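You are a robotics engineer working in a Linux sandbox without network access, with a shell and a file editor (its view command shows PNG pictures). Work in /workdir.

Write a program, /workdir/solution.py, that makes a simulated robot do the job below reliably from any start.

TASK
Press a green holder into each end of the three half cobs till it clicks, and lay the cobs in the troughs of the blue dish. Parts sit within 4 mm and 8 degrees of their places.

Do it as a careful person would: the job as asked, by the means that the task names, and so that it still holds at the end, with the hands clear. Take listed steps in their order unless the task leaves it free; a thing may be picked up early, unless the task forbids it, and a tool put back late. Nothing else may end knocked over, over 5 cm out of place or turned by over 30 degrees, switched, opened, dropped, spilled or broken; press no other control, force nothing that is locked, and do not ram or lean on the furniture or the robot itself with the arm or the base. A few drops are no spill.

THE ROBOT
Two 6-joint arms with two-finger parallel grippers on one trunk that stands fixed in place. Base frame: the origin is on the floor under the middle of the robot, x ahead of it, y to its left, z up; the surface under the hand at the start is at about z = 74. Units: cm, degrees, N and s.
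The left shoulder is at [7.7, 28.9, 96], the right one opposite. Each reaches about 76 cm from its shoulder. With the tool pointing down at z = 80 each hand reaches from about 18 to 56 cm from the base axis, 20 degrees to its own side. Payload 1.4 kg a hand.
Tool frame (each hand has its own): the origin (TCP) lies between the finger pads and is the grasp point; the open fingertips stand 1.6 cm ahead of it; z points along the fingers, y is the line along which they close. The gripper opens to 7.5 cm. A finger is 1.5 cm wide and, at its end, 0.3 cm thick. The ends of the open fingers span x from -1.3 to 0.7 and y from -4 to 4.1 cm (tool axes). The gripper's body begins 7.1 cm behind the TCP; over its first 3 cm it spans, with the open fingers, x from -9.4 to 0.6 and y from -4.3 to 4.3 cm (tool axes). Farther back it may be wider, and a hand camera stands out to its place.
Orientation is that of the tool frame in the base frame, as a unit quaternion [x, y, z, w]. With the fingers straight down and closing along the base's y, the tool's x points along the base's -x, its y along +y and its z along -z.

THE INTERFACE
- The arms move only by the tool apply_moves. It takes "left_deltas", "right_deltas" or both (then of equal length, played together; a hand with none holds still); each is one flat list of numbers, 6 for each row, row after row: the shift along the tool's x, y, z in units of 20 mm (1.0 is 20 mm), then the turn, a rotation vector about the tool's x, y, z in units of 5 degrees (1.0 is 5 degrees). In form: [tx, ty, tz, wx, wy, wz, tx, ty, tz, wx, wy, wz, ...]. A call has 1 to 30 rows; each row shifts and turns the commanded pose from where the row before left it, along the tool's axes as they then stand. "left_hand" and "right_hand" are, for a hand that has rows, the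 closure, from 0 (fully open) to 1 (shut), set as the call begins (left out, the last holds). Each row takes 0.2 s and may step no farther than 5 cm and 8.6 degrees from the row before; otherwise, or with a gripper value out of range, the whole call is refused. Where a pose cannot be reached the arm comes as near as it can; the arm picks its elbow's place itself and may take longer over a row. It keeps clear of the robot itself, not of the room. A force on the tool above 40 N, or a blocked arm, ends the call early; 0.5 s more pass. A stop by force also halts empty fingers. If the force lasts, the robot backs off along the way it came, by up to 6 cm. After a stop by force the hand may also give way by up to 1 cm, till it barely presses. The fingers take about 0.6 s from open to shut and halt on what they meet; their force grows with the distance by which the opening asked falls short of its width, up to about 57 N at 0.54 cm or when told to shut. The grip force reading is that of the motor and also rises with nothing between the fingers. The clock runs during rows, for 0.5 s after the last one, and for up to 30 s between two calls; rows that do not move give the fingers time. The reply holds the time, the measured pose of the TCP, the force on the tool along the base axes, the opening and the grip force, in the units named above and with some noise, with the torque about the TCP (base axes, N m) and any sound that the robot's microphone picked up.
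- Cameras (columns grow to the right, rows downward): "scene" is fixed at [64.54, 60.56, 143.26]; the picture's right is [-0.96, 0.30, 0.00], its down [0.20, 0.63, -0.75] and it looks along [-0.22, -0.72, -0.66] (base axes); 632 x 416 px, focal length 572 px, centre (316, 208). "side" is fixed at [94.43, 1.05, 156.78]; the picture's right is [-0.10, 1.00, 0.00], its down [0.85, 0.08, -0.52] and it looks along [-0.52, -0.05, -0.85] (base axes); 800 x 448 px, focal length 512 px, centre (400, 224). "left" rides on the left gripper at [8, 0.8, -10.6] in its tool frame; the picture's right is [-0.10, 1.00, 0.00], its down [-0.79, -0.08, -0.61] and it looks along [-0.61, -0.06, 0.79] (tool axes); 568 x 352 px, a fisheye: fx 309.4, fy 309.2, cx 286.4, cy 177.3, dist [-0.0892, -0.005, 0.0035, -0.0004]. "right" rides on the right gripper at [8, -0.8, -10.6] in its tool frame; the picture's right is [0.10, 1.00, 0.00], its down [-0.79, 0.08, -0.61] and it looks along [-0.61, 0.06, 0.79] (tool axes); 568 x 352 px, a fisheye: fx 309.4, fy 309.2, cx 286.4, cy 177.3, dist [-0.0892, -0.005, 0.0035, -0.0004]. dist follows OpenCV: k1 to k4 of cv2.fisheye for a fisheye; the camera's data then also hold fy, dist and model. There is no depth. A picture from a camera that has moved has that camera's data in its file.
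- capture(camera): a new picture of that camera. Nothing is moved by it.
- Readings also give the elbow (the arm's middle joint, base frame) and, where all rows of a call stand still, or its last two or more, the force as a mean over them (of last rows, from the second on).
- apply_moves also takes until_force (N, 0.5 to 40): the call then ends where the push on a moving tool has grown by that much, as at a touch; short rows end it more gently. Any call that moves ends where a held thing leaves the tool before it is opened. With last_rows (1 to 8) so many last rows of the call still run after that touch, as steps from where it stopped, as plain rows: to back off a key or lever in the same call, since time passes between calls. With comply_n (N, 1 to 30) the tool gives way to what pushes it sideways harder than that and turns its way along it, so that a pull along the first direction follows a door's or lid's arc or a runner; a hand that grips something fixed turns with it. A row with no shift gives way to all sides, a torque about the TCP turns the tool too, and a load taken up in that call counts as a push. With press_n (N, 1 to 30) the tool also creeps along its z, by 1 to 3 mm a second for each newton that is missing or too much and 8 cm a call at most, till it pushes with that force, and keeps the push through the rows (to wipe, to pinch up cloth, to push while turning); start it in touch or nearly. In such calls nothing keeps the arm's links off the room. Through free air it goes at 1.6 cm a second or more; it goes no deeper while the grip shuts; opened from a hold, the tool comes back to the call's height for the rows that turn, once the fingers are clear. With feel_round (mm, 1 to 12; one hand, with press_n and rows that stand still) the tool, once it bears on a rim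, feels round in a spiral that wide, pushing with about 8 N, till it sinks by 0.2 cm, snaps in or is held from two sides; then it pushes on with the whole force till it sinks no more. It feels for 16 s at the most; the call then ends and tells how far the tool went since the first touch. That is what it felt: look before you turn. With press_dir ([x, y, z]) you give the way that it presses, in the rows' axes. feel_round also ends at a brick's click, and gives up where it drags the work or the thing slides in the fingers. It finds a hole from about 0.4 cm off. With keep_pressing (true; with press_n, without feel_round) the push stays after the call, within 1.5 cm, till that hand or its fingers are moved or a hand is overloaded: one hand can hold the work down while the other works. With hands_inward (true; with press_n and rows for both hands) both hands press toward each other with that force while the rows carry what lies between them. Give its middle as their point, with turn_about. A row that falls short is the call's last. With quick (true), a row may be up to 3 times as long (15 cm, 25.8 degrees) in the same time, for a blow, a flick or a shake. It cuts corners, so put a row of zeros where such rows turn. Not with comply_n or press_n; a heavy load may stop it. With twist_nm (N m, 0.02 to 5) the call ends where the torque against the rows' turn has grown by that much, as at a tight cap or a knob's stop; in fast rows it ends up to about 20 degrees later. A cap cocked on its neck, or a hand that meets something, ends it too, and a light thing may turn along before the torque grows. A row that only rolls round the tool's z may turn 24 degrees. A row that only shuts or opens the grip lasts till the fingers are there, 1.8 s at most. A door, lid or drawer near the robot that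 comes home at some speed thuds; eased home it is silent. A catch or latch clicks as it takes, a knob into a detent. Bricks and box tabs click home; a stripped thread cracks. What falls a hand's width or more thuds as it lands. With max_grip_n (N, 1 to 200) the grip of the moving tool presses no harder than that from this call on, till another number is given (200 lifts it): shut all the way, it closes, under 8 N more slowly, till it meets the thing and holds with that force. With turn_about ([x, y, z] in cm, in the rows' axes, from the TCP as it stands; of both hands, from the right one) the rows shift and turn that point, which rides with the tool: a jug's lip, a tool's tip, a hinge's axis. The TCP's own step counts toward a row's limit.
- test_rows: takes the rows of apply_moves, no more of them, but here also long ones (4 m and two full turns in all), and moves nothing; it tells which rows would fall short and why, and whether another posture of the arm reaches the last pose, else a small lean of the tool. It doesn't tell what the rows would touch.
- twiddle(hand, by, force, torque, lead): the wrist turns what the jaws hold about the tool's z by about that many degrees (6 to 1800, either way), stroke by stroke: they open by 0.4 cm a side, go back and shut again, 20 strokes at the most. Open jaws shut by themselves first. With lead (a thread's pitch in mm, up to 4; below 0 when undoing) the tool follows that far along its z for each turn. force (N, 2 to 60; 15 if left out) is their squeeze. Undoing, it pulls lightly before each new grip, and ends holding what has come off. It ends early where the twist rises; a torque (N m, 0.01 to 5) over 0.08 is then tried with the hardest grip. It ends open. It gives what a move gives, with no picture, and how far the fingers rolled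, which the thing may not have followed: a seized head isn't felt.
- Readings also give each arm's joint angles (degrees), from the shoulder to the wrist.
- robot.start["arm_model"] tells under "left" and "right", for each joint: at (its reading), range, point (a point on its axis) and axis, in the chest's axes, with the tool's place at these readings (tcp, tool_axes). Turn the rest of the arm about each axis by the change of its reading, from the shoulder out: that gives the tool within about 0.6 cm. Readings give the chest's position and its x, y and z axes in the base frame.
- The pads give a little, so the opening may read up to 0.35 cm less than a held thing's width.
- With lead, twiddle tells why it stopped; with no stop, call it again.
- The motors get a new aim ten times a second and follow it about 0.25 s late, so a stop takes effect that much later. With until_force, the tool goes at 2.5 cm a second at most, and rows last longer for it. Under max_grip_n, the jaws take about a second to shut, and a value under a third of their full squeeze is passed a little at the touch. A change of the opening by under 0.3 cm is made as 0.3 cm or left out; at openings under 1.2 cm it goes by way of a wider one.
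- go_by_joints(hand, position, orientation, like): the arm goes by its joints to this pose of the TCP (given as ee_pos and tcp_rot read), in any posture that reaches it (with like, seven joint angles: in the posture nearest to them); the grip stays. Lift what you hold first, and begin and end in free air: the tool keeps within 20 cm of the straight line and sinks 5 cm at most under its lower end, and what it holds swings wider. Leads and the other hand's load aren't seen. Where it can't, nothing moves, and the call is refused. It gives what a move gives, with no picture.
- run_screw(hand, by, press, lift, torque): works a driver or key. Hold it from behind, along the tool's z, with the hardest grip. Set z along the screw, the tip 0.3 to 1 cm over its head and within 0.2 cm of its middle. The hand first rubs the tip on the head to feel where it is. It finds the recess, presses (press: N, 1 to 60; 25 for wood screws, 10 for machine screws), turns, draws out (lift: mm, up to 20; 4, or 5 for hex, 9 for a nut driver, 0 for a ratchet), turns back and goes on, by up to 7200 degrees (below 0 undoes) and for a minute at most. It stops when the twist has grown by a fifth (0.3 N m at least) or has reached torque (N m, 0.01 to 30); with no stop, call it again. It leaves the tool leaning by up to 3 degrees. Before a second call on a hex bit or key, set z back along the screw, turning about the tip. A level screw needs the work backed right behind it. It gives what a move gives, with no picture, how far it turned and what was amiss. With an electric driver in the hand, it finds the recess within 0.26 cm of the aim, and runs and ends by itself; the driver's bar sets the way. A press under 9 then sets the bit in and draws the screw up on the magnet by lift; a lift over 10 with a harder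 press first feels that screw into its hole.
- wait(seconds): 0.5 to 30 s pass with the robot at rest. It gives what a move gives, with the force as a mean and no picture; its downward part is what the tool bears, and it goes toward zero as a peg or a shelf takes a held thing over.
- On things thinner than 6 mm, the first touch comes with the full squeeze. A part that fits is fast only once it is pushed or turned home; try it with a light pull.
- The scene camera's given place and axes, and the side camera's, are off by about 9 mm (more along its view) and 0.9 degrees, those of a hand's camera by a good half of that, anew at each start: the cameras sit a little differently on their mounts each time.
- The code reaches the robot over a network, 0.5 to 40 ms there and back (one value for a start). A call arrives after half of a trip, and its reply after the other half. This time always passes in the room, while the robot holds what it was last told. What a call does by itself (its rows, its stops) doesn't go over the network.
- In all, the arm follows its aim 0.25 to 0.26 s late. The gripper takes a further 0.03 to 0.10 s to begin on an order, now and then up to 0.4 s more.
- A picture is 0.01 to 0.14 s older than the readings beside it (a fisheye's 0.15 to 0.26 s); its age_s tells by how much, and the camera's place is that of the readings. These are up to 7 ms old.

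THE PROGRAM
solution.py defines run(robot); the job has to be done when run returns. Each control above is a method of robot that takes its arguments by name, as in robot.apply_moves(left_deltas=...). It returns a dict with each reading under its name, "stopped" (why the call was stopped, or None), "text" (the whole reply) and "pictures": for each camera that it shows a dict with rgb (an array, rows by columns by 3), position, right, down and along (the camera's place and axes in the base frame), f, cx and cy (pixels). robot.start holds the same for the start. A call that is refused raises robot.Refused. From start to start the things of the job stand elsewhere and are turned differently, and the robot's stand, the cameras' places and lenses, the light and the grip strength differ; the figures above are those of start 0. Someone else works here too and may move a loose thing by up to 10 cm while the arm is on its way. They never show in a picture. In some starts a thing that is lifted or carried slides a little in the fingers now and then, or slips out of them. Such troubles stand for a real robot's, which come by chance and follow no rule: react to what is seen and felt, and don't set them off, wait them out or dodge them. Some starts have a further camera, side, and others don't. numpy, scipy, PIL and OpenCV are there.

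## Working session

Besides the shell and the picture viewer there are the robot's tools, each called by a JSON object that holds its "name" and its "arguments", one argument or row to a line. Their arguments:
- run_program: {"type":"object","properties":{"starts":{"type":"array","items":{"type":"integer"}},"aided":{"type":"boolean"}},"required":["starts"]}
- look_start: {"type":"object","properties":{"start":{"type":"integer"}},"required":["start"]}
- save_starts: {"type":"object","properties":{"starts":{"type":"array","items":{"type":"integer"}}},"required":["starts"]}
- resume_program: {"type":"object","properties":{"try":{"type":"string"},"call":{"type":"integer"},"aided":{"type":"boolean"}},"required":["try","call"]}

Start 0 reads:
time: 0.0
left_ee_pos: [31.65, 10.24, 95.94]
left_tcp_rot: [0.002, 1.0, -0.003, -0.002]
left_wrist_force: [-1.5, -0.1, 0.3]
left_wrist_torque: [0.0, 0.03, 0.0]
left_opening: 7.5
left_finger_force: 0.1
left_joint angles: [33.2, 19.4, 0.0, 86.5, 74.1, 89.7, 33.0]
left_elbow: [15.01, 24.1, 120.9]
right_ee_pos: [34.25, -19.67, 95.88]
right_tcp_rot: [0.001, 1.0, 0.003, 0.0]
right_wrist_force: [0.6, -0.3, 0.3]
right_wrist_torque: [-0.02, -0.02, 0.01]
right_opening: 7.5
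right_finger_force: 0.0
right_joint angles: [17.4, 15.4, 0.0, 91.8, 72.6, 89.7, 17.5]
right_elbow: [14.61, -27.3, 121.4]
chest position: [0.02, -0.0, 96.0]
chest axes: [[1.0, 0.0, 0.0], [0.0, 1.0, 0.0], [0.0, 0.0, 1.0]]
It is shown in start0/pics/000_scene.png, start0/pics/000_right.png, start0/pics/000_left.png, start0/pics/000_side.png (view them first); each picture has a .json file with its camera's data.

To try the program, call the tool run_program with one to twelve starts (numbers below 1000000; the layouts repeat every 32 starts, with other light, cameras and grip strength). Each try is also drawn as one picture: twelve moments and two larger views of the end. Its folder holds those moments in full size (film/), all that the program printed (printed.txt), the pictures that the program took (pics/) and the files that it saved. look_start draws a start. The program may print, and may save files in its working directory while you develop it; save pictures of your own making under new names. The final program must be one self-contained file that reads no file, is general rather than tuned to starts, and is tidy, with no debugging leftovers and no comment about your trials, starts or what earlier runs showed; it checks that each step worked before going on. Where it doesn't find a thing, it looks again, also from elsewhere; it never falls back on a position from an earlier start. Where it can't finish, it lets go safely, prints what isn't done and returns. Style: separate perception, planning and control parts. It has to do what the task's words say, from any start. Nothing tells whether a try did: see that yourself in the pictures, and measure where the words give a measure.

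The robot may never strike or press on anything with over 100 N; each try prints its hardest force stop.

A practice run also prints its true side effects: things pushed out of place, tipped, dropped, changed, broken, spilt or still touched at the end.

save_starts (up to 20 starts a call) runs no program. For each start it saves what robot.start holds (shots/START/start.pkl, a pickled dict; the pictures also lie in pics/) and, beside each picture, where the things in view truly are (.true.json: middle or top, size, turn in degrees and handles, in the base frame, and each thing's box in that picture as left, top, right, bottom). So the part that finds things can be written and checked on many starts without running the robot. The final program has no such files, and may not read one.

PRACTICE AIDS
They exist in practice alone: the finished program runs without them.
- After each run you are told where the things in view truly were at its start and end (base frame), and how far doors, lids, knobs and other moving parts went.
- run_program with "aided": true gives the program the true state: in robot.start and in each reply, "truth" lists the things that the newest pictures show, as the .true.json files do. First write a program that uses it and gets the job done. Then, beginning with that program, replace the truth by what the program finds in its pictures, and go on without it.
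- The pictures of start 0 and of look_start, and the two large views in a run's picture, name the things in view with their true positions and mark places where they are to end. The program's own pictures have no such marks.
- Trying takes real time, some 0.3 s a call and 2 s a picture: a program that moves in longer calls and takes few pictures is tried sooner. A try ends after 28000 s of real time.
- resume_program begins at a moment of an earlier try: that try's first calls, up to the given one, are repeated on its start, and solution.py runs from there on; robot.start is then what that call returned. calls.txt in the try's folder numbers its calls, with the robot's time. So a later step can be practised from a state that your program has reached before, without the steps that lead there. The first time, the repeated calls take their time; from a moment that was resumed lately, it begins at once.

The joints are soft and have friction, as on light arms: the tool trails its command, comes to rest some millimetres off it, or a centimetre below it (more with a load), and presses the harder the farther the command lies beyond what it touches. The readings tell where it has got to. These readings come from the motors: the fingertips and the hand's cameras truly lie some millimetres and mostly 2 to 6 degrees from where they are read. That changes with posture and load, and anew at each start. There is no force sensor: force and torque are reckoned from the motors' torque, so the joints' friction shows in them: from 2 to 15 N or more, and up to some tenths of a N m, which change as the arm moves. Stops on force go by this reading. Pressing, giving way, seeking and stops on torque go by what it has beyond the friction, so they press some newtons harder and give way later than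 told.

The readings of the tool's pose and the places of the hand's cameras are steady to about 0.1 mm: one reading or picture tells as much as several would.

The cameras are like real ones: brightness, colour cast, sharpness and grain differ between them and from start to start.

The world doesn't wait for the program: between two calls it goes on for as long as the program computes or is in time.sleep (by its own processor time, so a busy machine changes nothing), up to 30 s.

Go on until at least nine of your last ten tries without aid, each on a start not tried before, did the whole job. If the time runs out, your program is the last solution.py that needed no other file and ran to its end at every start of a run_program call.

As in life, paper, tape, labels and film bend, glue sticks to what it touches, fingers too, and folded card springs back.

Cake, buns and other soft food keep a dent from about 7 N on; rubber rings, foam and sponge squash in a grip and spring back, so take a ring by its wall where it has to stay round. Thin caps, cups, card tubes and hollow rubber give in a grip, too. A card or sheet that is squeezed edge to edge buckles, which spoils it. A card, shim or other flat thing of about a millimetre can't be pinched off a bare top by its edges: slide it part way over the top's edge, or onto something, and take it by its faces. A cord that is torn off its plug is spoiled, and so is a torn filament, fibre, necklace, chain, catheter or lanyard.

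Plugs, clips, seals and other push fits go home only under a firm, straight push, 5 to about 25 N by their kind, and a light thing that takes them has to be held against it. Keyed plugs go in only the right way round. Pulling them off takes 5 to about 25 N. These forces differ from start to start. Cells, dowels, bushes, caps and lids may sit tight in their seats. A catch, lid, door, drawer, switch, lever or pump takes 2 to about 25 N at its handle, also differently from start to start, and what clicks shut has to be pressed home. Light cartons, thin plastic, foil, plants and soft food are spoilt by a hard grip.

```bash
cd /workdir; ls -laR . | head -50; cat start0/pics/*.json | head -150; nproc; free -g; python3 -V; pip list 2>/dev/null
```

```text
.:
total 16
drwxr-xr-x  4 agent agent 4096 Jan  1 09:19 .
drwxr-xr-x 22 root  root  4096 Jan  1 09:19 ..
drwxr-xr-x  2 agent agent 4096 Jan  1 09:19 pics
drwxr-xr-x  3 agent agent 4096 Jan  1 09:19 start0

./pics:
total 8
drwxr-xr-x 2 agent agent 4096 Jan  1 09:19 .
drwxr-xr-x 4 agent agent 4096 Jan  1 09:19 ..

./start0:
total 12
drwxr-xr-x 3 agent agent 4096 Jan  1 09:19 .
drwxr-xr-x 4 agent agent 4096 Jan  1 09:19 ..
drwxr-xr-x 2 agent agent 4096 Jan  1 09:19 pics

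./start0/pics:
total 1532
drwxr-xr-x 2 agent agent   4096 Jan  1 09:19 .
drwxr-xr-x 3 agent agent   4096 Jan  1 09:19 ..
-rw-r--r-- 1 agent agent    274 Jan  1  1970 000_left.json
-rw-r--r-- 1 agent agent 317338 Jan  1  1970 000_left.png
-rw-r--r-- 1 agent agent    273 Jan  1  1970 000_right.json
-rw-r--r-- 1 agent agent 289240 Jan  1  1970 000_right.png
-rw-r--r-- 1 agent agent    196 Jan  1  1970 000_scene.json
-rw-r--r-- 1 agent agent 412680 Jan  1  1970 000_scene.png
-rw-r--r-- 1 agent agent    194 Jan  1  1970 000_side.json
-rw-r--r-- 1 agent agent 518940 Jan  1  1970 000_side.png
{"position": [23.76, 11.15, 106.52], "right": [0.1015, 0.9948, -0.004], "down": [0.7881, -0.0779, 0.6106], "along": [0.6071, -0.0651, -0.7919], "f": 309.4, "cx": 286.4, "cy": 177.3, "fy": 309.2, "dist": [-0.0892, -0.005, 0.0035, -0.0004], "model": "fisheye", "age_s": 0.215}{"position": [26.23, -20.48, 106.5], "right": [-0.0958, 0.9954, 0.0061], "down": [0.7862, 0.0718, 0.6138], "along": [0.6105, 0.0636, -0.7895], "f": 309.4, "cx": 286.4, "cy": 177.3, "fy": 309.2, "dist": [-0.0892, -0.005, 0.0035, -0.0004], "model": "fisheye", "age_s": 0.188}{"position": [64.54, 60.56, 143.26], "right": [-0.9551, 0.2961, 0.0], "down": [0.1951, 0.6292, -0.7523], "along": [-0.2228, -0.7186, -0.6588], "f": 571.5, "cx": 316.0, "cy": 208.0, "age_s": 0.122}{"position": [94.43, 1.05, 156.78], "right": [-0.0987, 0.9951, 0.0], "down": [0.8496, 0.0843, -0.5206], "along": [-0.518, -0.0514, -0.8538], "f": 511.6, "cx": 400.0, "cy": 224.0, "age_s": 0.124}2
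               total        used        free      shared  buff/cache   available
Mem:               3           0           3           0           0           3
Swap:              0           0           0
Python 3.13.15
```

View /workdir/start0/pics/000_scene.png

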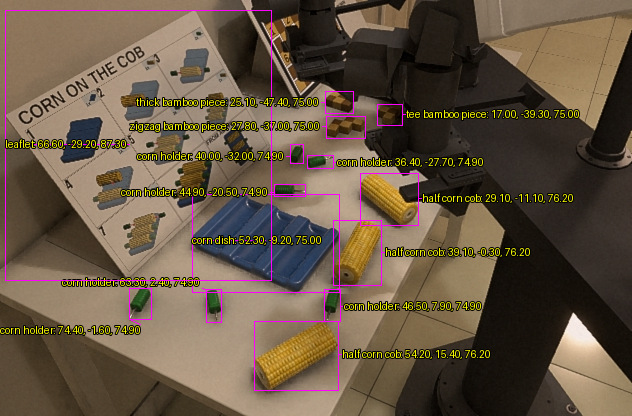

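View /workdir/start0/pics/000_right.png

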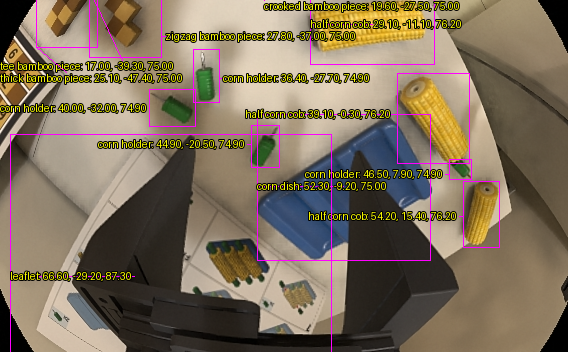

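View /workdir/start0/pics/000_left.png

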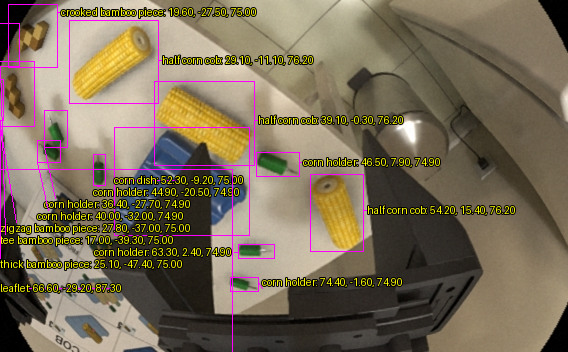

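View /workdir/start0/pics/000_side.png

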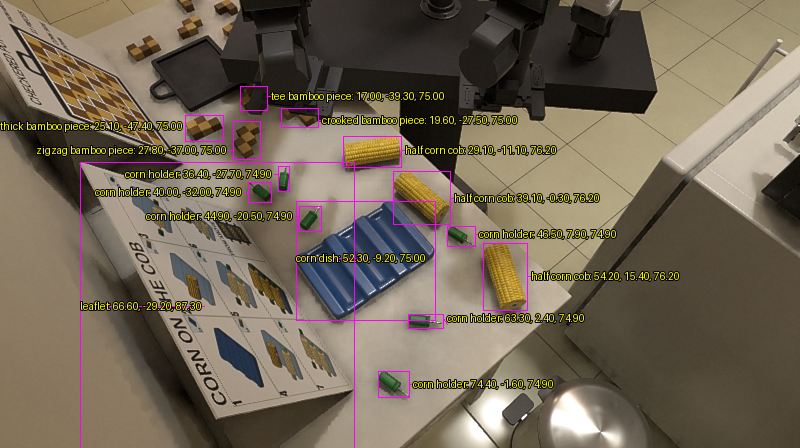

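{"name": "save_starts", "arguments": {
  "starts": [0,1,2,3,4,5,6,7,8,9,10,11,12,13,14,15,16,17,18,19]
}}

```text
shots/0: start.pkl, pics/000_scene.true.json, pics/000_right.true.json, pics/000_left.true.json, pics/000_side.true.json
shots/1: start.pkl, pics/000_scene.true.json, pics/000_right.true.json, pics/000_left.true.json, pics/000_side.true.json
shots/2: start.pkl, pics/000_scene.true.json, pics/000_right.true.json, pics/000_left.true.json, pics/000_side.true.json
shots/3: start.pkl, pics/000_scene.true.json, pics/000_right.true.json, pics/000_left.true.json, pics/000_side.true.json
shots/4: start.pkl, pics/000_scene.true.json, pics/000_right.true.json, pics/000_left.true.json, pics/000_side.true.json
shots/5: start.pkl, pics/000_scene.true.json, pics/000_right.true.json, pics/000_left.true.json, pics/000_side.true.json
shots/6: start.pkl, pics/000_scene.true.json, pics/000_right.true.json, pics/000_left.true.json, pics/000_side.true.json
shots/7: start.pkl, pics/000_scene.true.json, pics/000_right.true.json, pics/000_left.true.json, pics/000_side.true.json
shots/8: start.pkl, pics/000_scene.true.json, pics/000_right.true.json, pics/000_left.true.json, pics/000_side.true.json
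shots/9: start.pkl, pics/000_scene.true.json, pics/000_right.true.json, pics/000_left.true.json, pics/000_side.true.json
shots/10: start.pkl, pics/000_scene.true.json, pics/000_right.true.json, pics/000_left.true.json, pics/000_side.true.json
shots/11: start.pkl, pics/000_scene.true.json, pics/000_right.true.json, pics/000_left.true.json, pics/000_side.true.json
shots/12: start.pkl, pics/000_scene.true.json, pics/000_right.true.json, pics/000_left.true.json, pics/000_side.true.json
shots/13: start.pkl, pics/000_scene.true.json, pics/000_right.true.json, pics/000_left.true.json, pics/000_side.true.json
shots/14: start.pkl, pics/000_scene.true.json, pics/000_right.true.json, pics/000_left.true.json, pics/000_side.true.json
shots/15: start.pkl, pics/000_scene.true.json, pics/000_right.true.json, pics/000_left.true.json, pics/000_side.true.json
shots/16: start.pkl, pics/000_scene.true.json, pics/000_right.true.json, pics/000_left.true.json, pics/000_side.true.json
shots/17: start.pkl, pics/000_scene.true.json, pics/000_right.true.json, pics/000_left.true.json, pics/000_side.true.json
shots/18: start.pkl, pics/000_scene.true.json, pics/000_right.true.json, pics/000_left.true.json, pics/000_side.true.json
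shots/19: start.pkl, pics/000_scene.true.json, pics/000_right.true.json, pics/000_left.true.json, pics/000_side.true.json
```

{"name": "save_starts", "arguments": {
  "starts": [20,21,22,23,24,25,26,27,28,29,30,31,32,33,34,35,36,37,38,39]
}}

```text
shots/20: start.pkl, pics/000_scene.true.json, pics/000_right.true.json, pics/000_left.true.json, pics/000_side.true.json
shots/21: start.pkl, pics/000_scene.true.json, pics/000_right.true.json, pics/000_left.true.json, pics/000_side.true.json
shots/22: start.pkl, pics/000_scene.true.json, pics/000_right.true.json, pics/000_left.true.json, pics/000_side.true.json
shots/23: start.pkl, pics/000_scene.true.json, pics/000_right.true.json, pics/000_left.true.json, pics/000_side.true.json
shots/24: start.pkl, pics/000_scene.true.json, pics/000_right.true.json, pics/000_left.true.json, pics/000_side.true.json
shots/25: start.pkl, pics/000_scene.true.json, pics/000_right.true.json, pics/000_left.true.json, pics/000_side.true.json
shots/26: start.pkl, pics/000_scene.true.json, pics/000_right.true.json, pics/000_left.true.json, pics/000_side.true.json
shots/27: start.pkl, pics/000_scene.true.json, pics/000_right.true.json, pics/000_left.true.json, pics/000_side.true.json
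shots/28: start.pkl, pics/000_scene.true.json, pics/000_right.true.json, pics/000_left.true.json, pics/000_side.true.json
shots/29: start.pkl, pics/000_scene.true.json, pics/000_right.true.json, pics/000_left.true.json, pics/000_side.true.json
shots/30: start.pkl, pics/000_scene.true.json, pics/000_right.true.json, pics/000_left.true.json, pics/000_side.true.json
shots/31: start.pkl, pics/000_scene.true.json, pics/000_right.true.json, pics/000_left.true.json, pics/000_side.true.json
shots/32: start.pkl, pics/000_scene.true.json, pics/000_right.true.json, pics/000_left.true.json, pics/000_side.true.json
shots/33: start.pkl, pics/000_scene.true.json, pics/000_right.true.json, pics/000_left.true.json, pics/000_side.true.json
shots/34: start.pkl, pics/000_scene.true.json, pics/000_right.true.json, pics/000_left.true.json, pics/000_side.true.json
shots/35: start.pkl, pics/000_scene.true.json, pics/000_right.true.json, pics/000_left.true.json, pics/000_side.true.json
shots/36: start.pkl, pics/000_scene.true.json, pics/000_right.true.json, pics/000_left.true.json, pics/000_side.true.json
shots/37: start.pkl, pics/000_scene.true.json, pics/000_right.true.json, pics/000_left.true.json, pics/000_side.true.json
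shots/38: start.pkl, pics/000_scene.true.json, pics/000_right.true.json, pics/000_left.true.json, pics/000_side.true.json
shots/39: start.pkl, pics/000_scene.true.json, pics/000_right.true.json, pics/000_left.true.json, pics/000_side.true.json
```

```bash
cd /workdir; ls -R shots/0; cat shots/0/pics/000_scene.true.json; python3 -c "
import pickle
d=pickle.load(open('shots/0/start.pkl','rb'))
for k,v in d.items():
    if k=='pictures':
        for c,p in v.items(): print(c,{a:(b if a!='rgb' else b.shape) for a,b in p.items()})
    else: print(k,repr(v))
"; python3 -c "
import numpy,scipy,cv2,PIL
print(numpy.__version__,scipy.__version__,cv2.__version__,PIL.__version__)"; python3 -c "import matplotlib"; python3 -c "import numba"; which gcc
```

```text
shots/0:
pics
start.pkl

shots/0/pics:
000_left.json
000_left.png
000_left.true.json
000_right.json
000_right.png
000_right.true.json
000_scene.json
000_scene.png
000_scene.true.json
000_side.json
000_side.png
000_side.true.json
{"time_s": 0.0, "things": [{"name": "corn dish", "centre": [52.3, -9.2, 75.0], "size": [14.4, 21.6, 2.1], "yaw": -138.0, "tilt": 0, "foot_top_z": [74.0, 76.1], "box": [192, 194, 339, 292]}, {"name": "half corn cob", "centre": [54.2, 15.4, 76.2], "size": [11.0, 4.5, 4.5], "yaw": -163.0, "tilt": 0, "foot_top_z": [74.0, 78.5], "box": [254, 321, 338, 390]}, {"name": "half corn cob", "centre": [39.1, -0.3, 76.2], "size": [11.0, 4.5, 4.5], "yaw": -131.0, "tilt": 0, "foot_top_z": [74.0, 78.5], "box": [333, 220, 381, 285]}, {"name": "half corn cob", "centre": [29.1, -11.1, 76.2], "size": [11.0, 4.5, 4.5], "yaw": -72.0, "tilt": 0, "foot_top_z": [74.0, 78.5], "box": [360, 173, 418, 225]}, {"name": "corn holder", "centre": [46.5, 7.9, 74.9], "size": [1.8, 1.8, 5.8], "yaw": -121.0, "tilt": 90, "foot_top_z": [74.0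, 75.8], "box": [324, 289, 340, 321]}, {"name": "corn holder", "centre": [63.3, 2.4, 74.9], "size": [1.8, 1.8, 5.8], "yaw": -92.0, "tilt": 90, "foot_top_z": [74.0, 75.8], "box": [206, 289, 221, 322]}, {"name": "corn holder", "centre": [74.4, -1.6, 74.9], "size": [1.8, 1.8, 5.8], "yaw": -121.0, "tilt": 90, "foot_top_z": [74.0, 75.8], "box": [129, 288, 151, 319]}, {"name": "corn holder", "centre": [44.9, -20.5, 74.9], "size": [1.8, 1.8, 5.8], "yaw": -25.0, "tilt": 90, "foot_top_z": [74.0, 75.8], "box": [274, 184, 305, 196]}, {"name": "corn holder", "centre": [36.4, -27.7, 74.9], "size": [1.8, 1.8, 5.8], "yaw": 5.0, "tilt": 90, "foot_top_z": [74.0, 75.8], "box": [307, 155, 333, 168]}, {"name": "corn holder", "centre": [40.0, -32.0, 74.9], "size": [1.8, 1.8, 5.8], "yaw": 56.0, "tilt": 90, "foot_top_z": [74.0, 75.8], "box": [290, 144, 303, 163]}, {"name": "crooked bamboo piece", "centre": [19.6, -27.5, 75.0], "size": [6.2, 6.2, 2.0], "yaw": -45.0, "tilt": 0, "foot_top_z": [74.0, 76.0]}, {"name": "zigzag bamboo piece", "centre": [27.8, -37.0, 75.0], "size": [6.2, 6.2, 2.0], "yaw": -133.0, "tilt": 0, "foot_top_z": [74.0, 76.0], "box": [326, 116, 365, 138]}, {"name": "tee bamboo piece", "centre": [17.0, -39.3, 75.0], "size": [4.1, 6.2, 2.0], "yaw": -47.0, "tilt": 0, "foot_top_z": [74.0, 76.0], "box": [377, 104, 402, 125]}, {"name": "leaflet", "centre": [66.6, -29.2, 87.3], "size": [42.0, 19.3, 26.5], "yaw": -137.0, "tilt": 0, "foot_top_z": [74.0, 100.5], "box": [5, 10, 271, 280]}, {"name": "thick bamboo piece", "centre": [25.1, -47.4, 75.0], "size": [4.1, 6.2, 2.0], "yaw": 41.0, "tilt": 0, "foot_top_z": [74.0, 76.0], "box": [325, 91, 353, 113]}]}stopped None
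text 'time: 0.0\nleft_ee_pos: [31.65, 10.24, 95.94]\nleft_tcp_rot: [0.002, 1.0, -0.003, -0.002]\nleft_wrist_force: [-1.5, -0.1, 0.3]\nleft_wrist_torque: [0.0, 0.03, 0.0]\nleft_opening: 7.5\nleft_finger_force: 0.1\nleft_joint angles: [33.2, 19.4, 0.0, 86.5, 74.1, 89.7, 33.0]\nleft_elbow: [15.01, 24.1, 120.9]\nright_ee_pos: [34.25, -19.67, 95.88]\nright_tcp_rot: [0.001, 1.0, 0.003, 0.0]\nright_wrist_force: [0.6, -0.3, 0.3]\nright_wrist_torque: [-0.02, -0.02, 0.01]\nright_opening: 7.5\nright_finger_force: 0.0\nright_joint angles: [17.4, 15.4, 0.0, 91.8, 72.6, 89.7, 17.5]\nright_elbow: [14.61, -27.3, 121.4]\nchest position: [0.02, -0.0, 96.0]\nchest axes: [[1.0, 0.0, 0.0], [0.0, 1.0, 0.0], [0.0, 0.0, 1.0]]'
time 0.0
left_ee_pos [31.65, 10.24, 95.94]
left_tcp_rot [0.002, 1.0, -0.003, -0.002]
left_wrist_force [-1.5, -0.1, 0.3]
left_wrist_torque [0.0, 0.03, 0.0]
left_opening 7.5
left_finger_force 0.1
left_joint angles [33.2, 19.4, 0.0, 86.5, 74.1, 89.7, 33.0]
left_elbow [15.01, 24.1, 120.9]
right_ee_pos [34.25, -19.67, 95.88]
right_tcp_rot [0.001, 1.0, 0.003, 0.0]
right_wrist_force [0.6, -0.3, 0.3]
right_wrist_torque [-0.02, -0.02, 0.01]
right_opening 7.5
right_finger_force 0.0
right_joint angles [17.4, 15.4, 0.0, 91.8, 72.6, 89.7, 17.5]
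right_elbow [14.61, -27.3, 121.4]
chest position [0.02, -0.0, 96.0]
chest axes [[1.0, 0.0, 0.0], [0.0, 1.0, 0.0], [0.0, 0.0, 1.0]]
scene {'position': array([ 64.54,  60.56, 143.26]), 'right': array([-0.9551,  0.2961,  0.    ]), 'down': array([ 0.1951,  0.6292, -0.7523]), 'along': array([-0.2228, -0.7186, -0.6588]), 'f': 571.5, 'cx': 316.0, 'cy': 208.0, 'age_s': 0.122, 'rgb': (416, 632, 3)}
right {'position': array([ 26.23, -20.48, 106.5 ]), 'right': array([-0.0958,  0.9954,  0.0061]), 'down': array([0.7862, 0.0718, 0.6138]), 'along': array([ 0.6105,  0.0636, -0.7895]), 'f': 309.4, 'cx': 286.4, 'cy': 177.3, 'fy': 309.2, 'dist': array([-0.0892, -0.005 ,  0.0035, -0.0004]), 'model': 'fisheye', 'age_s': 0.188, 'rgb': (352, 568, 3)}
left {'position': array([ 23.76,  11.15, 106.52]), 'right': array([ 0.1015,  0.9948, -0.004 ]), 'down': array([ 0.7881, -0.0779,  0.6106]), 'along': array([ 0.6071, -0.0651, -0.7919]), 'f': 309.4, 'cx': 286.4, 'cy': 177.3, 'fy': 309.2, 'dist': array([-0.0892, -0.005 ,  0.0035, -0.0004]), 'model': 'fisheye', 'age_s': 0.215, 'rgb': (352, 568, 3)}
side {'position': array([ 94.43,   1.05, 156.78]), 'right': array([-0.0987,  0.9951,  0.    ]), 'down': array([ 0.8496,  0.0843, -0.5206]), 'along': array([-0.518 , -0.0514, -0.8538]), 'f': 511.6, 'cx': 400.0, 'cy': 224.0, 'age_s': 0.124, 'rgb': (448, 800, 3)}
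arm_model {'left': {'at': [33.18, 19.4, 0.0, 86.52, 74.08, 89.69, 33.0], 'range': [[-148.0, 173.0], [-88.0, 118.0], [0.0, 0.0], [2.0, 175.0], [-88.0, 88.0], [2.0, 178.0], [-118.0, 118.0]], 'point': [[6.0, 30.0, -4.09], [7.67, 28.9, 0.0], [7.67, 28.9, 0.0], [15.01, 24.1, 24.9], [36.11, 10.31, 23.95], [39.41, 8.15, 16.55], [36.1, 10.29, 13.02]], 'axis': [[0.0, 0.0, -1.0], [0.5473, 0.8369, 0.0], [0.0, 0.0, 0.0], [0.5473, 0.8369, 0.0], [0.5473, 0.8369, 0.0], [0.8369, -0.5473, 0.0], [0.003, 0.0045, 1.0]], 'slides': [False, False, False, False, False, False, False], 'tcp': [31.66, 10.25, -0.07], 'tool_axes': [[-1.0, 0.0032, 0.003], [0.0032, 1.0, -0.0045], [-0.003, -0.0045, -1.0]]}, 'right': {'at': [17.41, 15.44, 0.0, 91.82, 72.61, 89.69, 17.48], 'range': [[-148.0, 173.0], [-88.0, 118.0], [0.0, 0.0], [2.0, 175.0], [-88.0, 88.0], [2.0, 178.0], [-118.0, 118.0]], 'point': [[6.0, -30.0, -4.09], [7.91, -29.4, 0.0], [7.91, -29.4, 0.0], [14.61, -27.3, 25.45], [38.64, -19.76, 23.91], [42.42, -18.58, 16.52], [38.65, -19.74, 12.98]], 'axis': [[0.0, 0.0, 1.0], [-0.2993, 0.9542, 0.0], [0.0, 0.0, 0.0], [-0.2993, 0.9542, 0.0], [-0.2993, 0.9542, 0.0], [-0.9542, -0.2993, -0.0023], [0.0006, 0.0059, -1.0]], 'slides': [False, False, False, False, False, False, False], 'tcp': [34.26, -19.66, -0.12], 'tool_axes': [[-1.0, 0.0012, -0.0006], [0.0012, 1.0, 0.0059], [0.0006, 0.0059, -1.0]]}}
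2.3.5 1.16.1 4.12.0 12.3.0Traceback (most recent call last):
  File "<string>", line 1, in <module>
    import matplotlib
ModuleNotFoundError: No module named 'matplotlib'
Traceback (most recent call last):
  File "<string>", line 1, in <module>
    import numba
ModuleNotFoundError: No module named 'numba'
which: no gcc in (/usr/local/sbin:/usr/local/bin:/usr/sbin:/usr/bin:/sbin:/bin)
```

```bash
cd /workdir; mkdir -p tools out; cat > tools/montage.py <<'E'
import sys,cv2,numpy as np
def montage(files,out,cols,scale=1.0,labels=None):
    ims=[]
    for i,f in enumerate(files):
        im=cv2.imread(f) if isinstance(f,str) else f.copy()
        if im is None: im=np.zeros((100,100,3),np.uint8)
        if scale!=1: im=cv2.resize(im,None,fx=scale,fy=scale,interpolation=cv2.INTER_AREA if scale<1 else cv2.INTER_CUBIC)
        lab=labels[i] if labels else (f.replace('pics/','')[-28:] if isinstance(f,str) else '')
        cv2.putText(im,str(lab),(3,14),0,0.45,(0,0,0),3);cv2.putText(im,str(lab),(3,14),0,0.45,(255,255,255),1)
        ims.append(im)
    h=max(i.shape[0] for i in ims);w=max(i.shape[1] for i in ims)
    rows=(len(ims)+cols-1)//cols
    M=np.zeros((rows*h,cols*w,3),np.uint8)
    for i,im in enumerate(ims):
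        r,c=divmod(i,cols);M[r*h:r*h+im.shape[0],c*w:c*w+im.shape[1]]=im
    cv2.imwrite(out,M)
if __name__=='__main__':
    montage(sys.argv[4:],sys.argv[1],int(sys.argv[2]),float(sys.argv[3]))
E
python3 tools/montage.py out/a.png 3 1 shots/{1,2,3,4,5,6,7,8,9}/pics/000_scene.png
python3 - <<'E'
import json,pickle,glob,numpy as np
for s in range(40):
    d=pickle.load(open(f'shots/{s}/start.pkl','rb'))
    th={}
    for f in glob.glob(f'shots/{s}/pics/*.true.json'):
        for t in json.load(open(f))['things']:
            th[(t['name'],tuple(t['centre']))]=t
    T=list(th.values())
    print(s,list(d['pictures']),d['left_ee_pos'],d['right_ee_pos'],d['pictures']['scene']['position'],d['pictures']['scene']['rgb'].shape[:2], d['pictures']['left']['rgb'].shape[:2],d['chest position'])
    for n in ['corn dish','half corn cob','corn holder','leaflet']:
        L=[t for t in T if t['name']==n]
        if L: print('   ',n[-6:],L[0]['size'],L[0]['foot_top_z'],[(round(t['centre'][0]),round(t['centre'][1]),int(t['yaw'])) for t in L])
    if s>=11:break
E
```

```text
0 ['scene', 'right', 'left', 'side'] [31.65, 10.24, 95.94] [34.25, -19.67, 95.88] [ 64.54  60.56 143.26] (416, 632) (352, 568) [0.02, -0.0, 96.0]
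    n dish [14.4, 21.6, 2.1] [74.0, 76.1] [(52, -9, -138)]
    rn cob [11.0, 4.5, 4.5] [74.0, 78.5] [(54, 15, -163), (39, 0, -131), (29, -11, -72)]
    holder [1.8, 1.8, 5.8] [74.0, 75.8] [(46, 8, -121), (63, 2, -92), (74, -2, -121), (45, -20, -25), (36, -28, 5), (40, -32, 56)]
    eaflet [42.0, 19.3, 26.5] [74.0, 100.5] [(67, -29, -137)]
1 ['scene', 'right', 'left', 'side'] [28.66, 17.08, 98.44] [31.42, -11.11, 95.88] [ 48.91  75.15 141.06] (416, 632) (352, 568) [0.01, 0.0, 96.01]
    n dish [14.4, 21.6, 2.1] [74.0, 76.1] [(56, -1, -127)]
    rn cob [11.0, 4.5, 4.5] [74.0, 78.5] [(57, 22, 30), (42, 10, -135), (35, -4, 35)]
    holder [1.8, 1.8, 5.8] [74.0, 75.8] [(62, 17, -108), (66, 9, -34), (76, 10, -176), (51, -13, -53), (34, -14, 53), (41, -10, 55)]
2 ['scene', 'right', 'left', 'side'] [28.3, 43.21, 99.75] [35.53, -17.29, 95.87] [ 59.97  67.15 144.97] (416, 632) (352, 568) [-0.0, -0.01, 96.01]
    n dish [14.4, 21.6, 2.1] [74.0, 76.1] [(52, -12, -135)]
    rn cob [11.0, 4.5, 4.5] [74.0, 78.5] [(56, 14, 91), (42, 3, -113), (31, -9, 49)]
    holder [1.8, 1.8, 5.8] [74.0, 75.8] [(66, 6, -114), (60, -1, -65), (72, -2, -144), (37, -16, -24), (33, -29, 45), (46, -28, 52)]
    eaflet [42.0, 19.3, 26.5] [74.0, 100.5] [(69, -26, -135)]
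3 ['scene', 'right', 'left', 'side'] [35.41, 17.53, 95.92] [30.34, -14.02, 95.9] [ 76.5   51.86 148.28] (416, 632) (352, 568) [0.01, 0.02, 96.0]
    n dish [14.4, 21.6, 2.1] [74.0, 76.1] [(53, -4, -134)]
    rn cob [11.0, 4.5, 4.5] [74.0, 78.5] [(58, 24, 0), (47, 14, -138), (28, -4, -152)]
    holder [1.8, 1.8, 5.8] [74.0, 75.8] [(69, 15, -114), (65, 0, -59), (69, 7, -158), (44, -9, -43), (34, -18, 35), (39, -23, 91)]
    eaflet [42.0, 19.3, 26.5] [74.0, 100.5] [(69, -20, -136)]
4 ['scene', 'right', 'left', 'side'] [26.01, 46.53, 95.73] [35.28, -17.93, 95.83] [ 46.66  61.02 159.17] (416, 632) (352, 568) [0.0, 0.0, 96.0]
    n dish [14.4, 21.6, 2.1] [74.0, 76.1] [(54, -2, -136)]
    rn cob [11.0, 4.5, 4.5] [74.0, 78.5] [(57, 22, -178), (43, 11, -141), (26, -10, 129)]
    holder [1.8, 1.8, 5.8] [74.0, 75.8] [(68, 14, -124), (64, 9, -53), (72, 7, -139), (38, -11, -21), (38, -22, 43), (47, -19, 74)]
    eaflet [42.0, 19.3, 26.5] [74.0, 100.5] [(68, -21, -137)]
5 ['scene', 'right', 'left', 'side'] [30.64, 54.37, 95.94] [27.33, -44.47, 99.92] [ 38.15  83.15 149.29] (416, 632) (352, 568) [-0.01, -0.02, 96.01]
    n dish [14.4, 21.6, 2.1] [74.0, 76.1] [(57, -2, -135)]
    rn cob [11.0, 4.5, 4.5] [74.0, 78.5] [(58, 24, 46), (45, 15, -129), (29, -4, -49)]
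    holder [1.8, 1.8, 5.8] [74.0, 75.8] [(68, 19, -119), (65, 8, -62), (76, 14, -148), (42, -8, -14), (34, -16, 24), (45, -22, 66)]
    eaflet [42.0, 19.3, 26.5] [74.0, 100.5] [(30, -60, -135)]
6 ['scene', 'right', 'left', 'side'] [31.92, 10.23, 95.87] [33.68, -20.48, 95.89] [ 75.    50.69 145.26] (416, 632) (352, 568) [0.01, -0.01, 96.0]
    n dish [14.4, 21.6, 2.1] [74.0, 76.1] [(54, -10, -128)]
    rn cob [11.0, 4.5, 4.5] [74.0, 78.5] [(54, 14, 117), (40, -1, -138), (30, -10, -99)]
    holder [1.8, 1.8, 5.8] [74.0, 75.8] [(65, 6, -123), (60, 0, -42), (72, 3, -165), (43, -16, -38), (32, -27, -4), (41, -30, 51)]
    eaflet [42.0, 19.3, 26.5] [74.0, 100.5] [(69, -28, -135)]
7 ['scene', 'right', 'left', 'side'] [34.69, 18.9, 95.83] [32.12, -8.95, 95.84] [ 72.69  62.28 143.55] (416, 632) (352, 568) [-0.03, -0.02, 95.99]
    n dish [14.4, 21.6, 2.1] [74.0, 76.1] [(53, -1, -126)]
    rn cob [11.0, 4.5, 4.5] [74.0, 78.5] [(56, 25, 39), (37, 8, -126), (29, -5, -94)]
    holder [1.8, 1.8, 5.8] [74.0, 75.8] [(63, 14, -93), (62, 7, -60), (68, 10, -133), (38, -11, -13), (47, -14, 1), (38, -23, 78)]
    eaflet [42.0, 19.3, 26.5] [74.0, 100.5] [(66, -22, -134)]
8 ['scene', 'right', 'left', 'side'] [30.62, 12.98, 100.66] [31.46, -11.07, 95.9] [ 68.47  50.88 149.27] (416, 632) (352, 568) [0.0, 0.0, 95.99]
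    n dish [14.4, 21.6, 2.1] [74.0, 76.1] [(53, -5, -135)]
    rn cob [11.0, 4.5, 4.5] [74.0, 78.5] [(54, 14, 125), (42, 7, -148), (29, -6, -41)]
    holder [1.8, 1.8, 5.8] [74.0, 75.8] [(60, 20, -135), (62, 4, -49), (68, 11, -134), (41, -14, -31), (27, -15, -2), (45, -24, 62)]
    eaflet [42.0, 19.3, 26.5] [74.0, 100.5] [(68, -22, -135)]
9 ['scene', 'right', 'left', 'side'] [34.78, 18.58, 95.9] [30.82, -12.83, 98.99] [ 74.21  49.84 153.08] (416, 632) (352, 568) [-0.01, 0.01, 95.99]
    n dish [14.4, 21.6, 2.1] [74.0, 76.1] [(56, -2, -131)]
    rn cob [11.0, 4.5, 4.5] [74.0, 78.5] [(54, 22, -164), (43, 11, -138), (32, -5, 45)]
    holder [1.8, 1.8, 5.8] [74.0, 75.8] [(61, 17, -113), (70, 0, -54), (70, 16, -158), (44, -9, -21), (36, -13, 50), (42, -19, 85)]
10 ['scene', 'right', 'left', 'side'] [25.44, 46.69, 101.78] [31.31, -11.36, 95.9] [ 59.01  64.62 154.73] (416, 632) (352, 568) [-0.0, 0.0, 96.0]
    n dish [14.4, 21.6, 2.1] [74.0, 76.1] [(53, -2, -132)]
    rn cob [11.0, 4.5, 4.5] [74.0, 78.5] [(56, 23, 88), (44, 11, -132), (28, -11, 144)]
    holder [1.8, 1.8, 5.8] [74.0, 75.8] [(61, 14, -129), (63, 8, -63), (71, 12, -129), (38, -10, -4), (38, -20, 38), (45, -24, 54)]
    eaflet [42.0, 19.3, 26.5] [74.0, 100.5] [(67, -22, -136)]
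11 ['scene', 'right', 'left', 'side'] [30.25, 14.15, 95.9] [37.49, -18.63, 95.8] [ 66.34  54.18 150.75] (416, 632) (352, 568) [-0.0, 0.02, 96.01]
    n dish [14.4, 21.6, 2.1] [74.0, 76.1] [(50, -9, -133)]
    rn cob [11.0, 4.5, 4.5] [74.0, 78.5] [(55, 16, -127), (39, 7, 66), (26, -4, -118)]
    holder [1.8, 1.8, 5.8] [74.0, 75.8] [(46, 16, -137), (61, -1, -90), (63, 9, -153), (32, -12, -34), (38, -18, 0), (43, -27, 79)]
    eaflet [42.0, 19.3, 26.5] [74.0, 100.5] [(66, -24, -135)]
```

View /workdir/out/a.png

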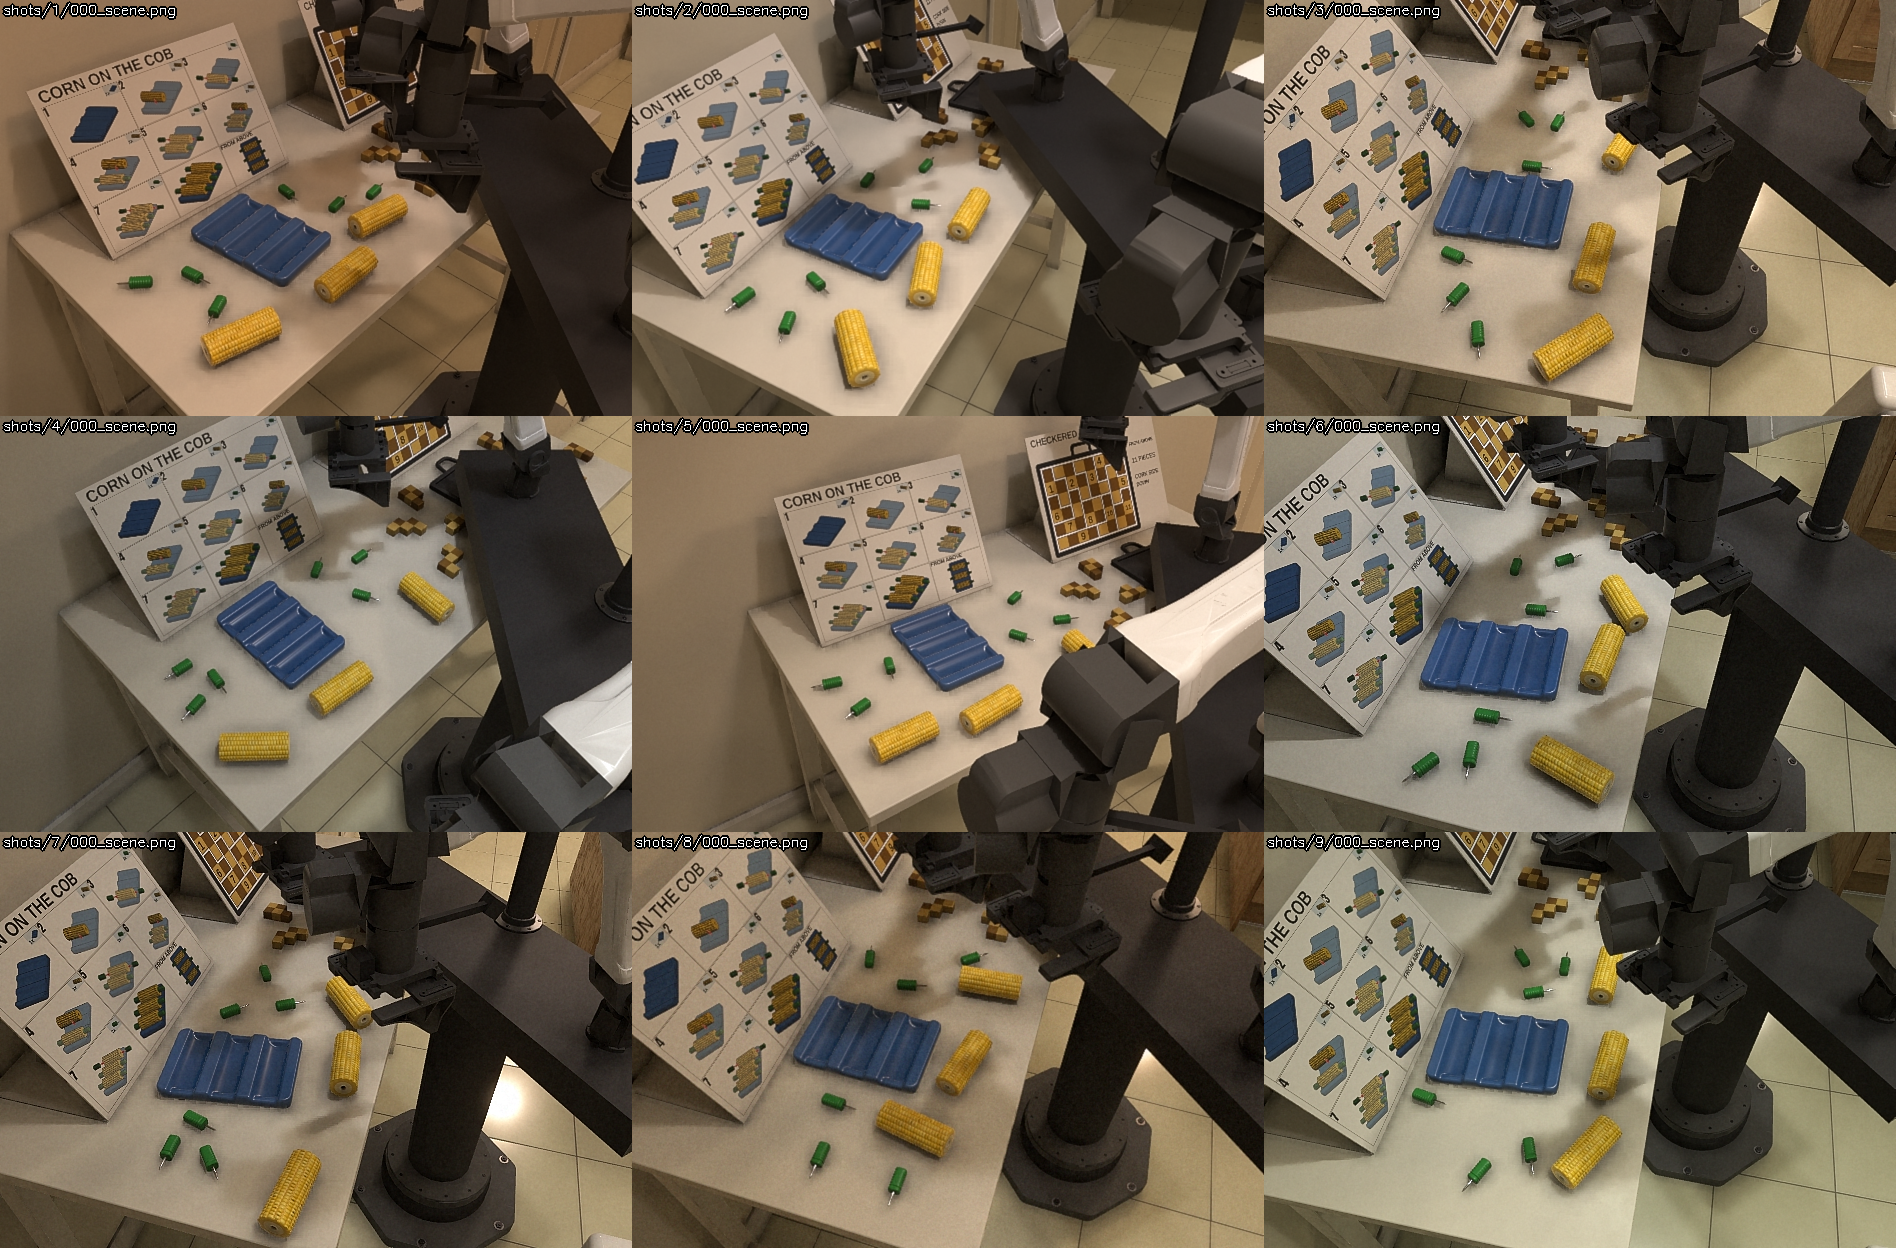

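```bash
cd /workdir; python3 - <<'E'
import cv2,numpy as np,json,pickle,glob
im=cv2.imread('shots/1/pics/000_scene.png')
a=cv2.resize(im[30:290,20:340],None,fx=4,fy=4,interpolation=cv2.INTER_CUBIC)
cv2.imwrite('out/a.png',a)
for s in range(12,40):
    d=pickle.load(open(f'shots/{s}/start.pkl','rb'))
    th={}
    for f in glob.glob(f'shots/{s}/pics/*.true.json'):
        for t in json.load(open(f))['things']:
            th[(t['name'],tuple(t['centre']))]=t
    T=list(th.values())
    print(s,len(d['pictures']),np.round(d['left_ee_pos']),np.round(d['right_ee_pos']),d['pictures']['scene']['rgb'].shape[:2], d['pictures']['left']['rgb'].shape[:2],end=' ')
    for n in ['corn dish','half corn cob','corn holder']:
        L=[t for t in T if t['name']==n]
        if L: print(n[-3:],L[0]['size'] if s in(12,) or L[0]['size'] not in ([14.4,21.6,2.1],[11,4.5,4.5],[1.8,1.8,5.8]) or L[0]['foot_top_z'][0]!=74 else '',' '.join('%d,%d,%d'%(round(t['centre'][0]),round(t['centre'][1]),int(t['yaw'])) for t in L),end=' ')
    print()
E
```

```text
12 4 [30. 14. 96.] [ 25. -10. 102.] (416, 632) (352, 568) ish [14.4, 21.6, 2.1] 49,-7,-134 cob [11.0, 4.5, 4.5] 51,14,-109 38,6,-144 26,-8,-30 der [1.8, 1.8, 5.8] 65,10,-136 58,8,-46 69,6,-177 36,-15,-6 25,-19,30 44,-23,30 
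13 4 [ 16.  54. 101.] [27.  4. 96.] (416, 632) (352, 568) ish  38,40,-92 cob  24,60,179 21,48,-73 26,24,73 der  36,63,-41 39,54,-53 49,62,-123 40,26,25 40,13,57 47,24,76 
14 4 [19. 63. 96.] [27.  1. 96.] (416, 632) (352, 568) ish  50,36,-86 cob  34,53,-107 32,32,-100 34,14,-36 der  43,56,-46 50,48,-14 52,56,-136 45,23,-4 56,7,92 55,17,130 
15 4 [27. 46. 96.] [ 31. -12.  96.] (416, 632) (352, 568) ish  59,-6,-133 cob  60,20,-141 49,9,-150 33,-11,-179 der  73,12,-86 66,10,-38 73,0,-130 42,-8,-33 43,-19,34 53,-23,57 
16 4 [32.  9. 96.] [ 34. -21.  96.] (416, 632) (352, 568) ish  48,-10,-134 cob  48,15,-124 40,4,-134 29,-5,-112 der  56,12,-124 58,0,-95 71,2,-179 38,-18,23 35,-15,45 41,-27,48 
17 4 [31. 13. 96.] [ 30. -14.  96.] (416, 632) (352, 568) ish  52,-5,-145 cob  55,22,17 41,8,-126 26,-6,-149 der  63,17,-95 63,4,-38 74,9,-163 37,-9,10 40,-29,30 40,-20,58 
18 4 [ 31.  34. 103.] [27.  2. 96.] (416, 632) (352, 568) ish  46,33,-92 cob  29,56,118 26,42,-95 30,12,12 der  39,57,-82 47,44,-16 55,58,-72 29,25,20 41,11,89 52,12,114 
19 4 [31. 11. 96.] [ 26. -47.  98.] (416, 632) (352, 568) ish  54,-3,-136 cob  55,22,70 39,6,-160 29,-6,92 der  63,16,-105 67,-1,-58 76,6,-170 42,-14,-51 36,-25,31 48,-21,81 
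20 4 [33. 21. 96.] [ 29. -43.  98.] (416, 632) (352, 568) ish  62,6,-137 cob  56,26,-104 45,15,-144 35,0,25 der  69,24,-112 69,14,-39 74,19,-167 56,-10,-18 49,-7,48 46,-16,46 
21 4 [29. 16. 98.] [ 31. -12.  96.] (416, 632) (352, 568) ish  52,-4,-133 cob  55,21,6 38,6,-135 29,-6,-136 der  70,14,-112 58,9,-41 65,4,-156 48,-16,-34 35,-11,17 39,-19,29 
22 4 [19. 63. 96.] [27.  2. 96.] (416, 632) (352, 568) ish  46,39,-90 cob  29,54,163 29,41,-109 30,20,-167 der  40,60,-54 50,53,9 53,63,-107 46,28,20 49,12,77 50,21,75 
23 4 [32. 10. 96.] [ 34. -21.  99.] (416, 632) (352, 568) ish  54,-11,-134 cob  54,12,-150 40,1,47 28,-11,141 der  66,6,-146 65,-5,-43 73,-1,-171 41,-16,-18 34,-22,27 48,-26,92 
24 4 [31. 12. 99.] [ 30. -14.  96.] (416, 632) (352, 568) ish  53,-5,-137 cob  50,18,-19 39,2,-136 25,-8,149 der  68,13,-144 58,9,-50 70,4,-136 39,-11,2 30,-18,30 44,-18,70 
25 4 [35. 19. 96.] [ 26.  -7. 101.] (416, 632) (352, 568) ish  55,-1,-139 cob  58,25,-160 44,13,-140 31,-2,9 der  70,14,-111 63,13,-53 67,6,-167 43,-9,-19 35,-18,5 49,-13,53 
26 4 [33. 22. 96.] [ 28. -44.  96.] (416, 632) (352, 568) ish  61,4,-140 cob  62,26,-155 48,18,-148 34,-2,44 der  74,22,-102 69,16,-24 75,10,-146 47,-5,-30 43,-20,-5 58,-11,88 
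27 4 [30. 14. 96.] [ 31. -11.  96.] (416, 632) (352, 568) ish  57,2,-144 cob  56,24,-48 44,12,-150 32,-5,-159 der  71,15,-140 63,12,-45 65,17,180 52,-13,-46 38,-21,54 43,-6,85 
28 4 [35. 19. 96.] [27. -6. 96.] (416, 632) (352, 568) ish  56,-1,-129 cob  57,22,107 44,13,-128 31,-4,35 der  70,18,-114 64,6,-52 75,13,-140 46,-10,-5 40,-15,44 45,-22,91 
29 4 [35. 17. 96.] [ 35. -17.  96.] (416, 632) (352, 568) ish  55,-3,-138 cob  52,20,66 42,8,-118 25,-6,-90 der  58,13,-145 60,6,-47 71,7,-121 46,-14,-27 34,-15,15 42,-20,61 
30 4 [30. 14. 99.] [ 31. -12. 100.] (416, 632) (352, 568) ish  51,-3,-133 cob  52,18,-112 35,6,-141 26,-9,-55 der  62,17,-128 59,10,-47 66,7,-158 43,-14,22 37,-11,56 43,-27,53 
31 4 [19. 63. 96.] [27.  4. 96.] (416, 632) (352, 568) ish  40,43,-90 cob  25,58,-93 22,43,119 25,23,165 der  40,62,-64 34,56,5 46,64,-93 36,30,25 40,16,66 47,17,121 
32 4 [ 26.   8. 101.] [ 35. -19.  96.] (416, 632) (352, 568) ish  52,-9,-138 cob  54,15,-163 39,0,-131 29,-11,-72 der  46,8,-121 63,2,-92 74,-2,-121 45,-20,-25 36,-28,5 40,-32,56 
33 4 [34. 20. 96.] [32. -8. 96.] (416, 632) (352, 568) ish  56,-1,-127 cob  57,22,30 42,10,-135 35,-4,35 der  62,17,-108 66,9,-34 76,10,-176 51,-13,-53 34,-14,53 41,-10,55 
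34 4 [32. 11. 96.] [ 35. -18.  96.] (416, 632) (352, 568) ish  52,-12,-135 cob  56,14,91 42,3,-113 31,-9,49 der  66,6,-114 60,-1,-65 72,-2,-144 37,-16,-24 33,-29,45 46,-28,52 
35 4 [ 29.  16. 101.] [ 35. -17.  96.] (416, 632) (352, 568) ish  53,-4,-134 cob  58,24,0 47,14,-138 28,-4,-152 der  69,15,-114 65,0,-59 69,7,-158 44,-9,-43 34,-18,35 39,-23,91 
36 4 [30. 15. 98.] [ 31. -12.  96.] (416, 632) (352, 568) ish  54,-2,-136 cob  57,22,-178 43,11,-141 26,-10,129 der  68,14,-124 64,9,-53 72,7,-139 38,-11,-21 38,-22,43 47,-19,74 
37 4 [34. 19. 96.] [ 31. -11.  96.] (416, 632) (352, 568) ish  57,-2,-135 cob  58,24,46 45,15,-129 29,-4,-49 der  68,19,-119 65,8,-62 76,14,-148 42,-8,-14 34,-16,24 45,-22,66 
38 4 [31. 11. 96.] [ 33. -22.  98.] (416, 632) (352, 568) ish  54,-10,-128 cob  54,14,117 40,-1,-138 30,-10,-99 der  65,6,-123 60,0,-42 72,3,-165 43,-16,-38 32,-27,-4 41,-30,51 
39 4 [34. 20. 99.] [ 30. -14. 100.] (416, 632) (352, 568) ish  53,-1,-126 cob  56,25,39 37,8,-126 29,-5,-94 der  63,14,-93 62,7,-60 68,10,-133 38,-11,-13 47,-14,1 38,-23,78 
```

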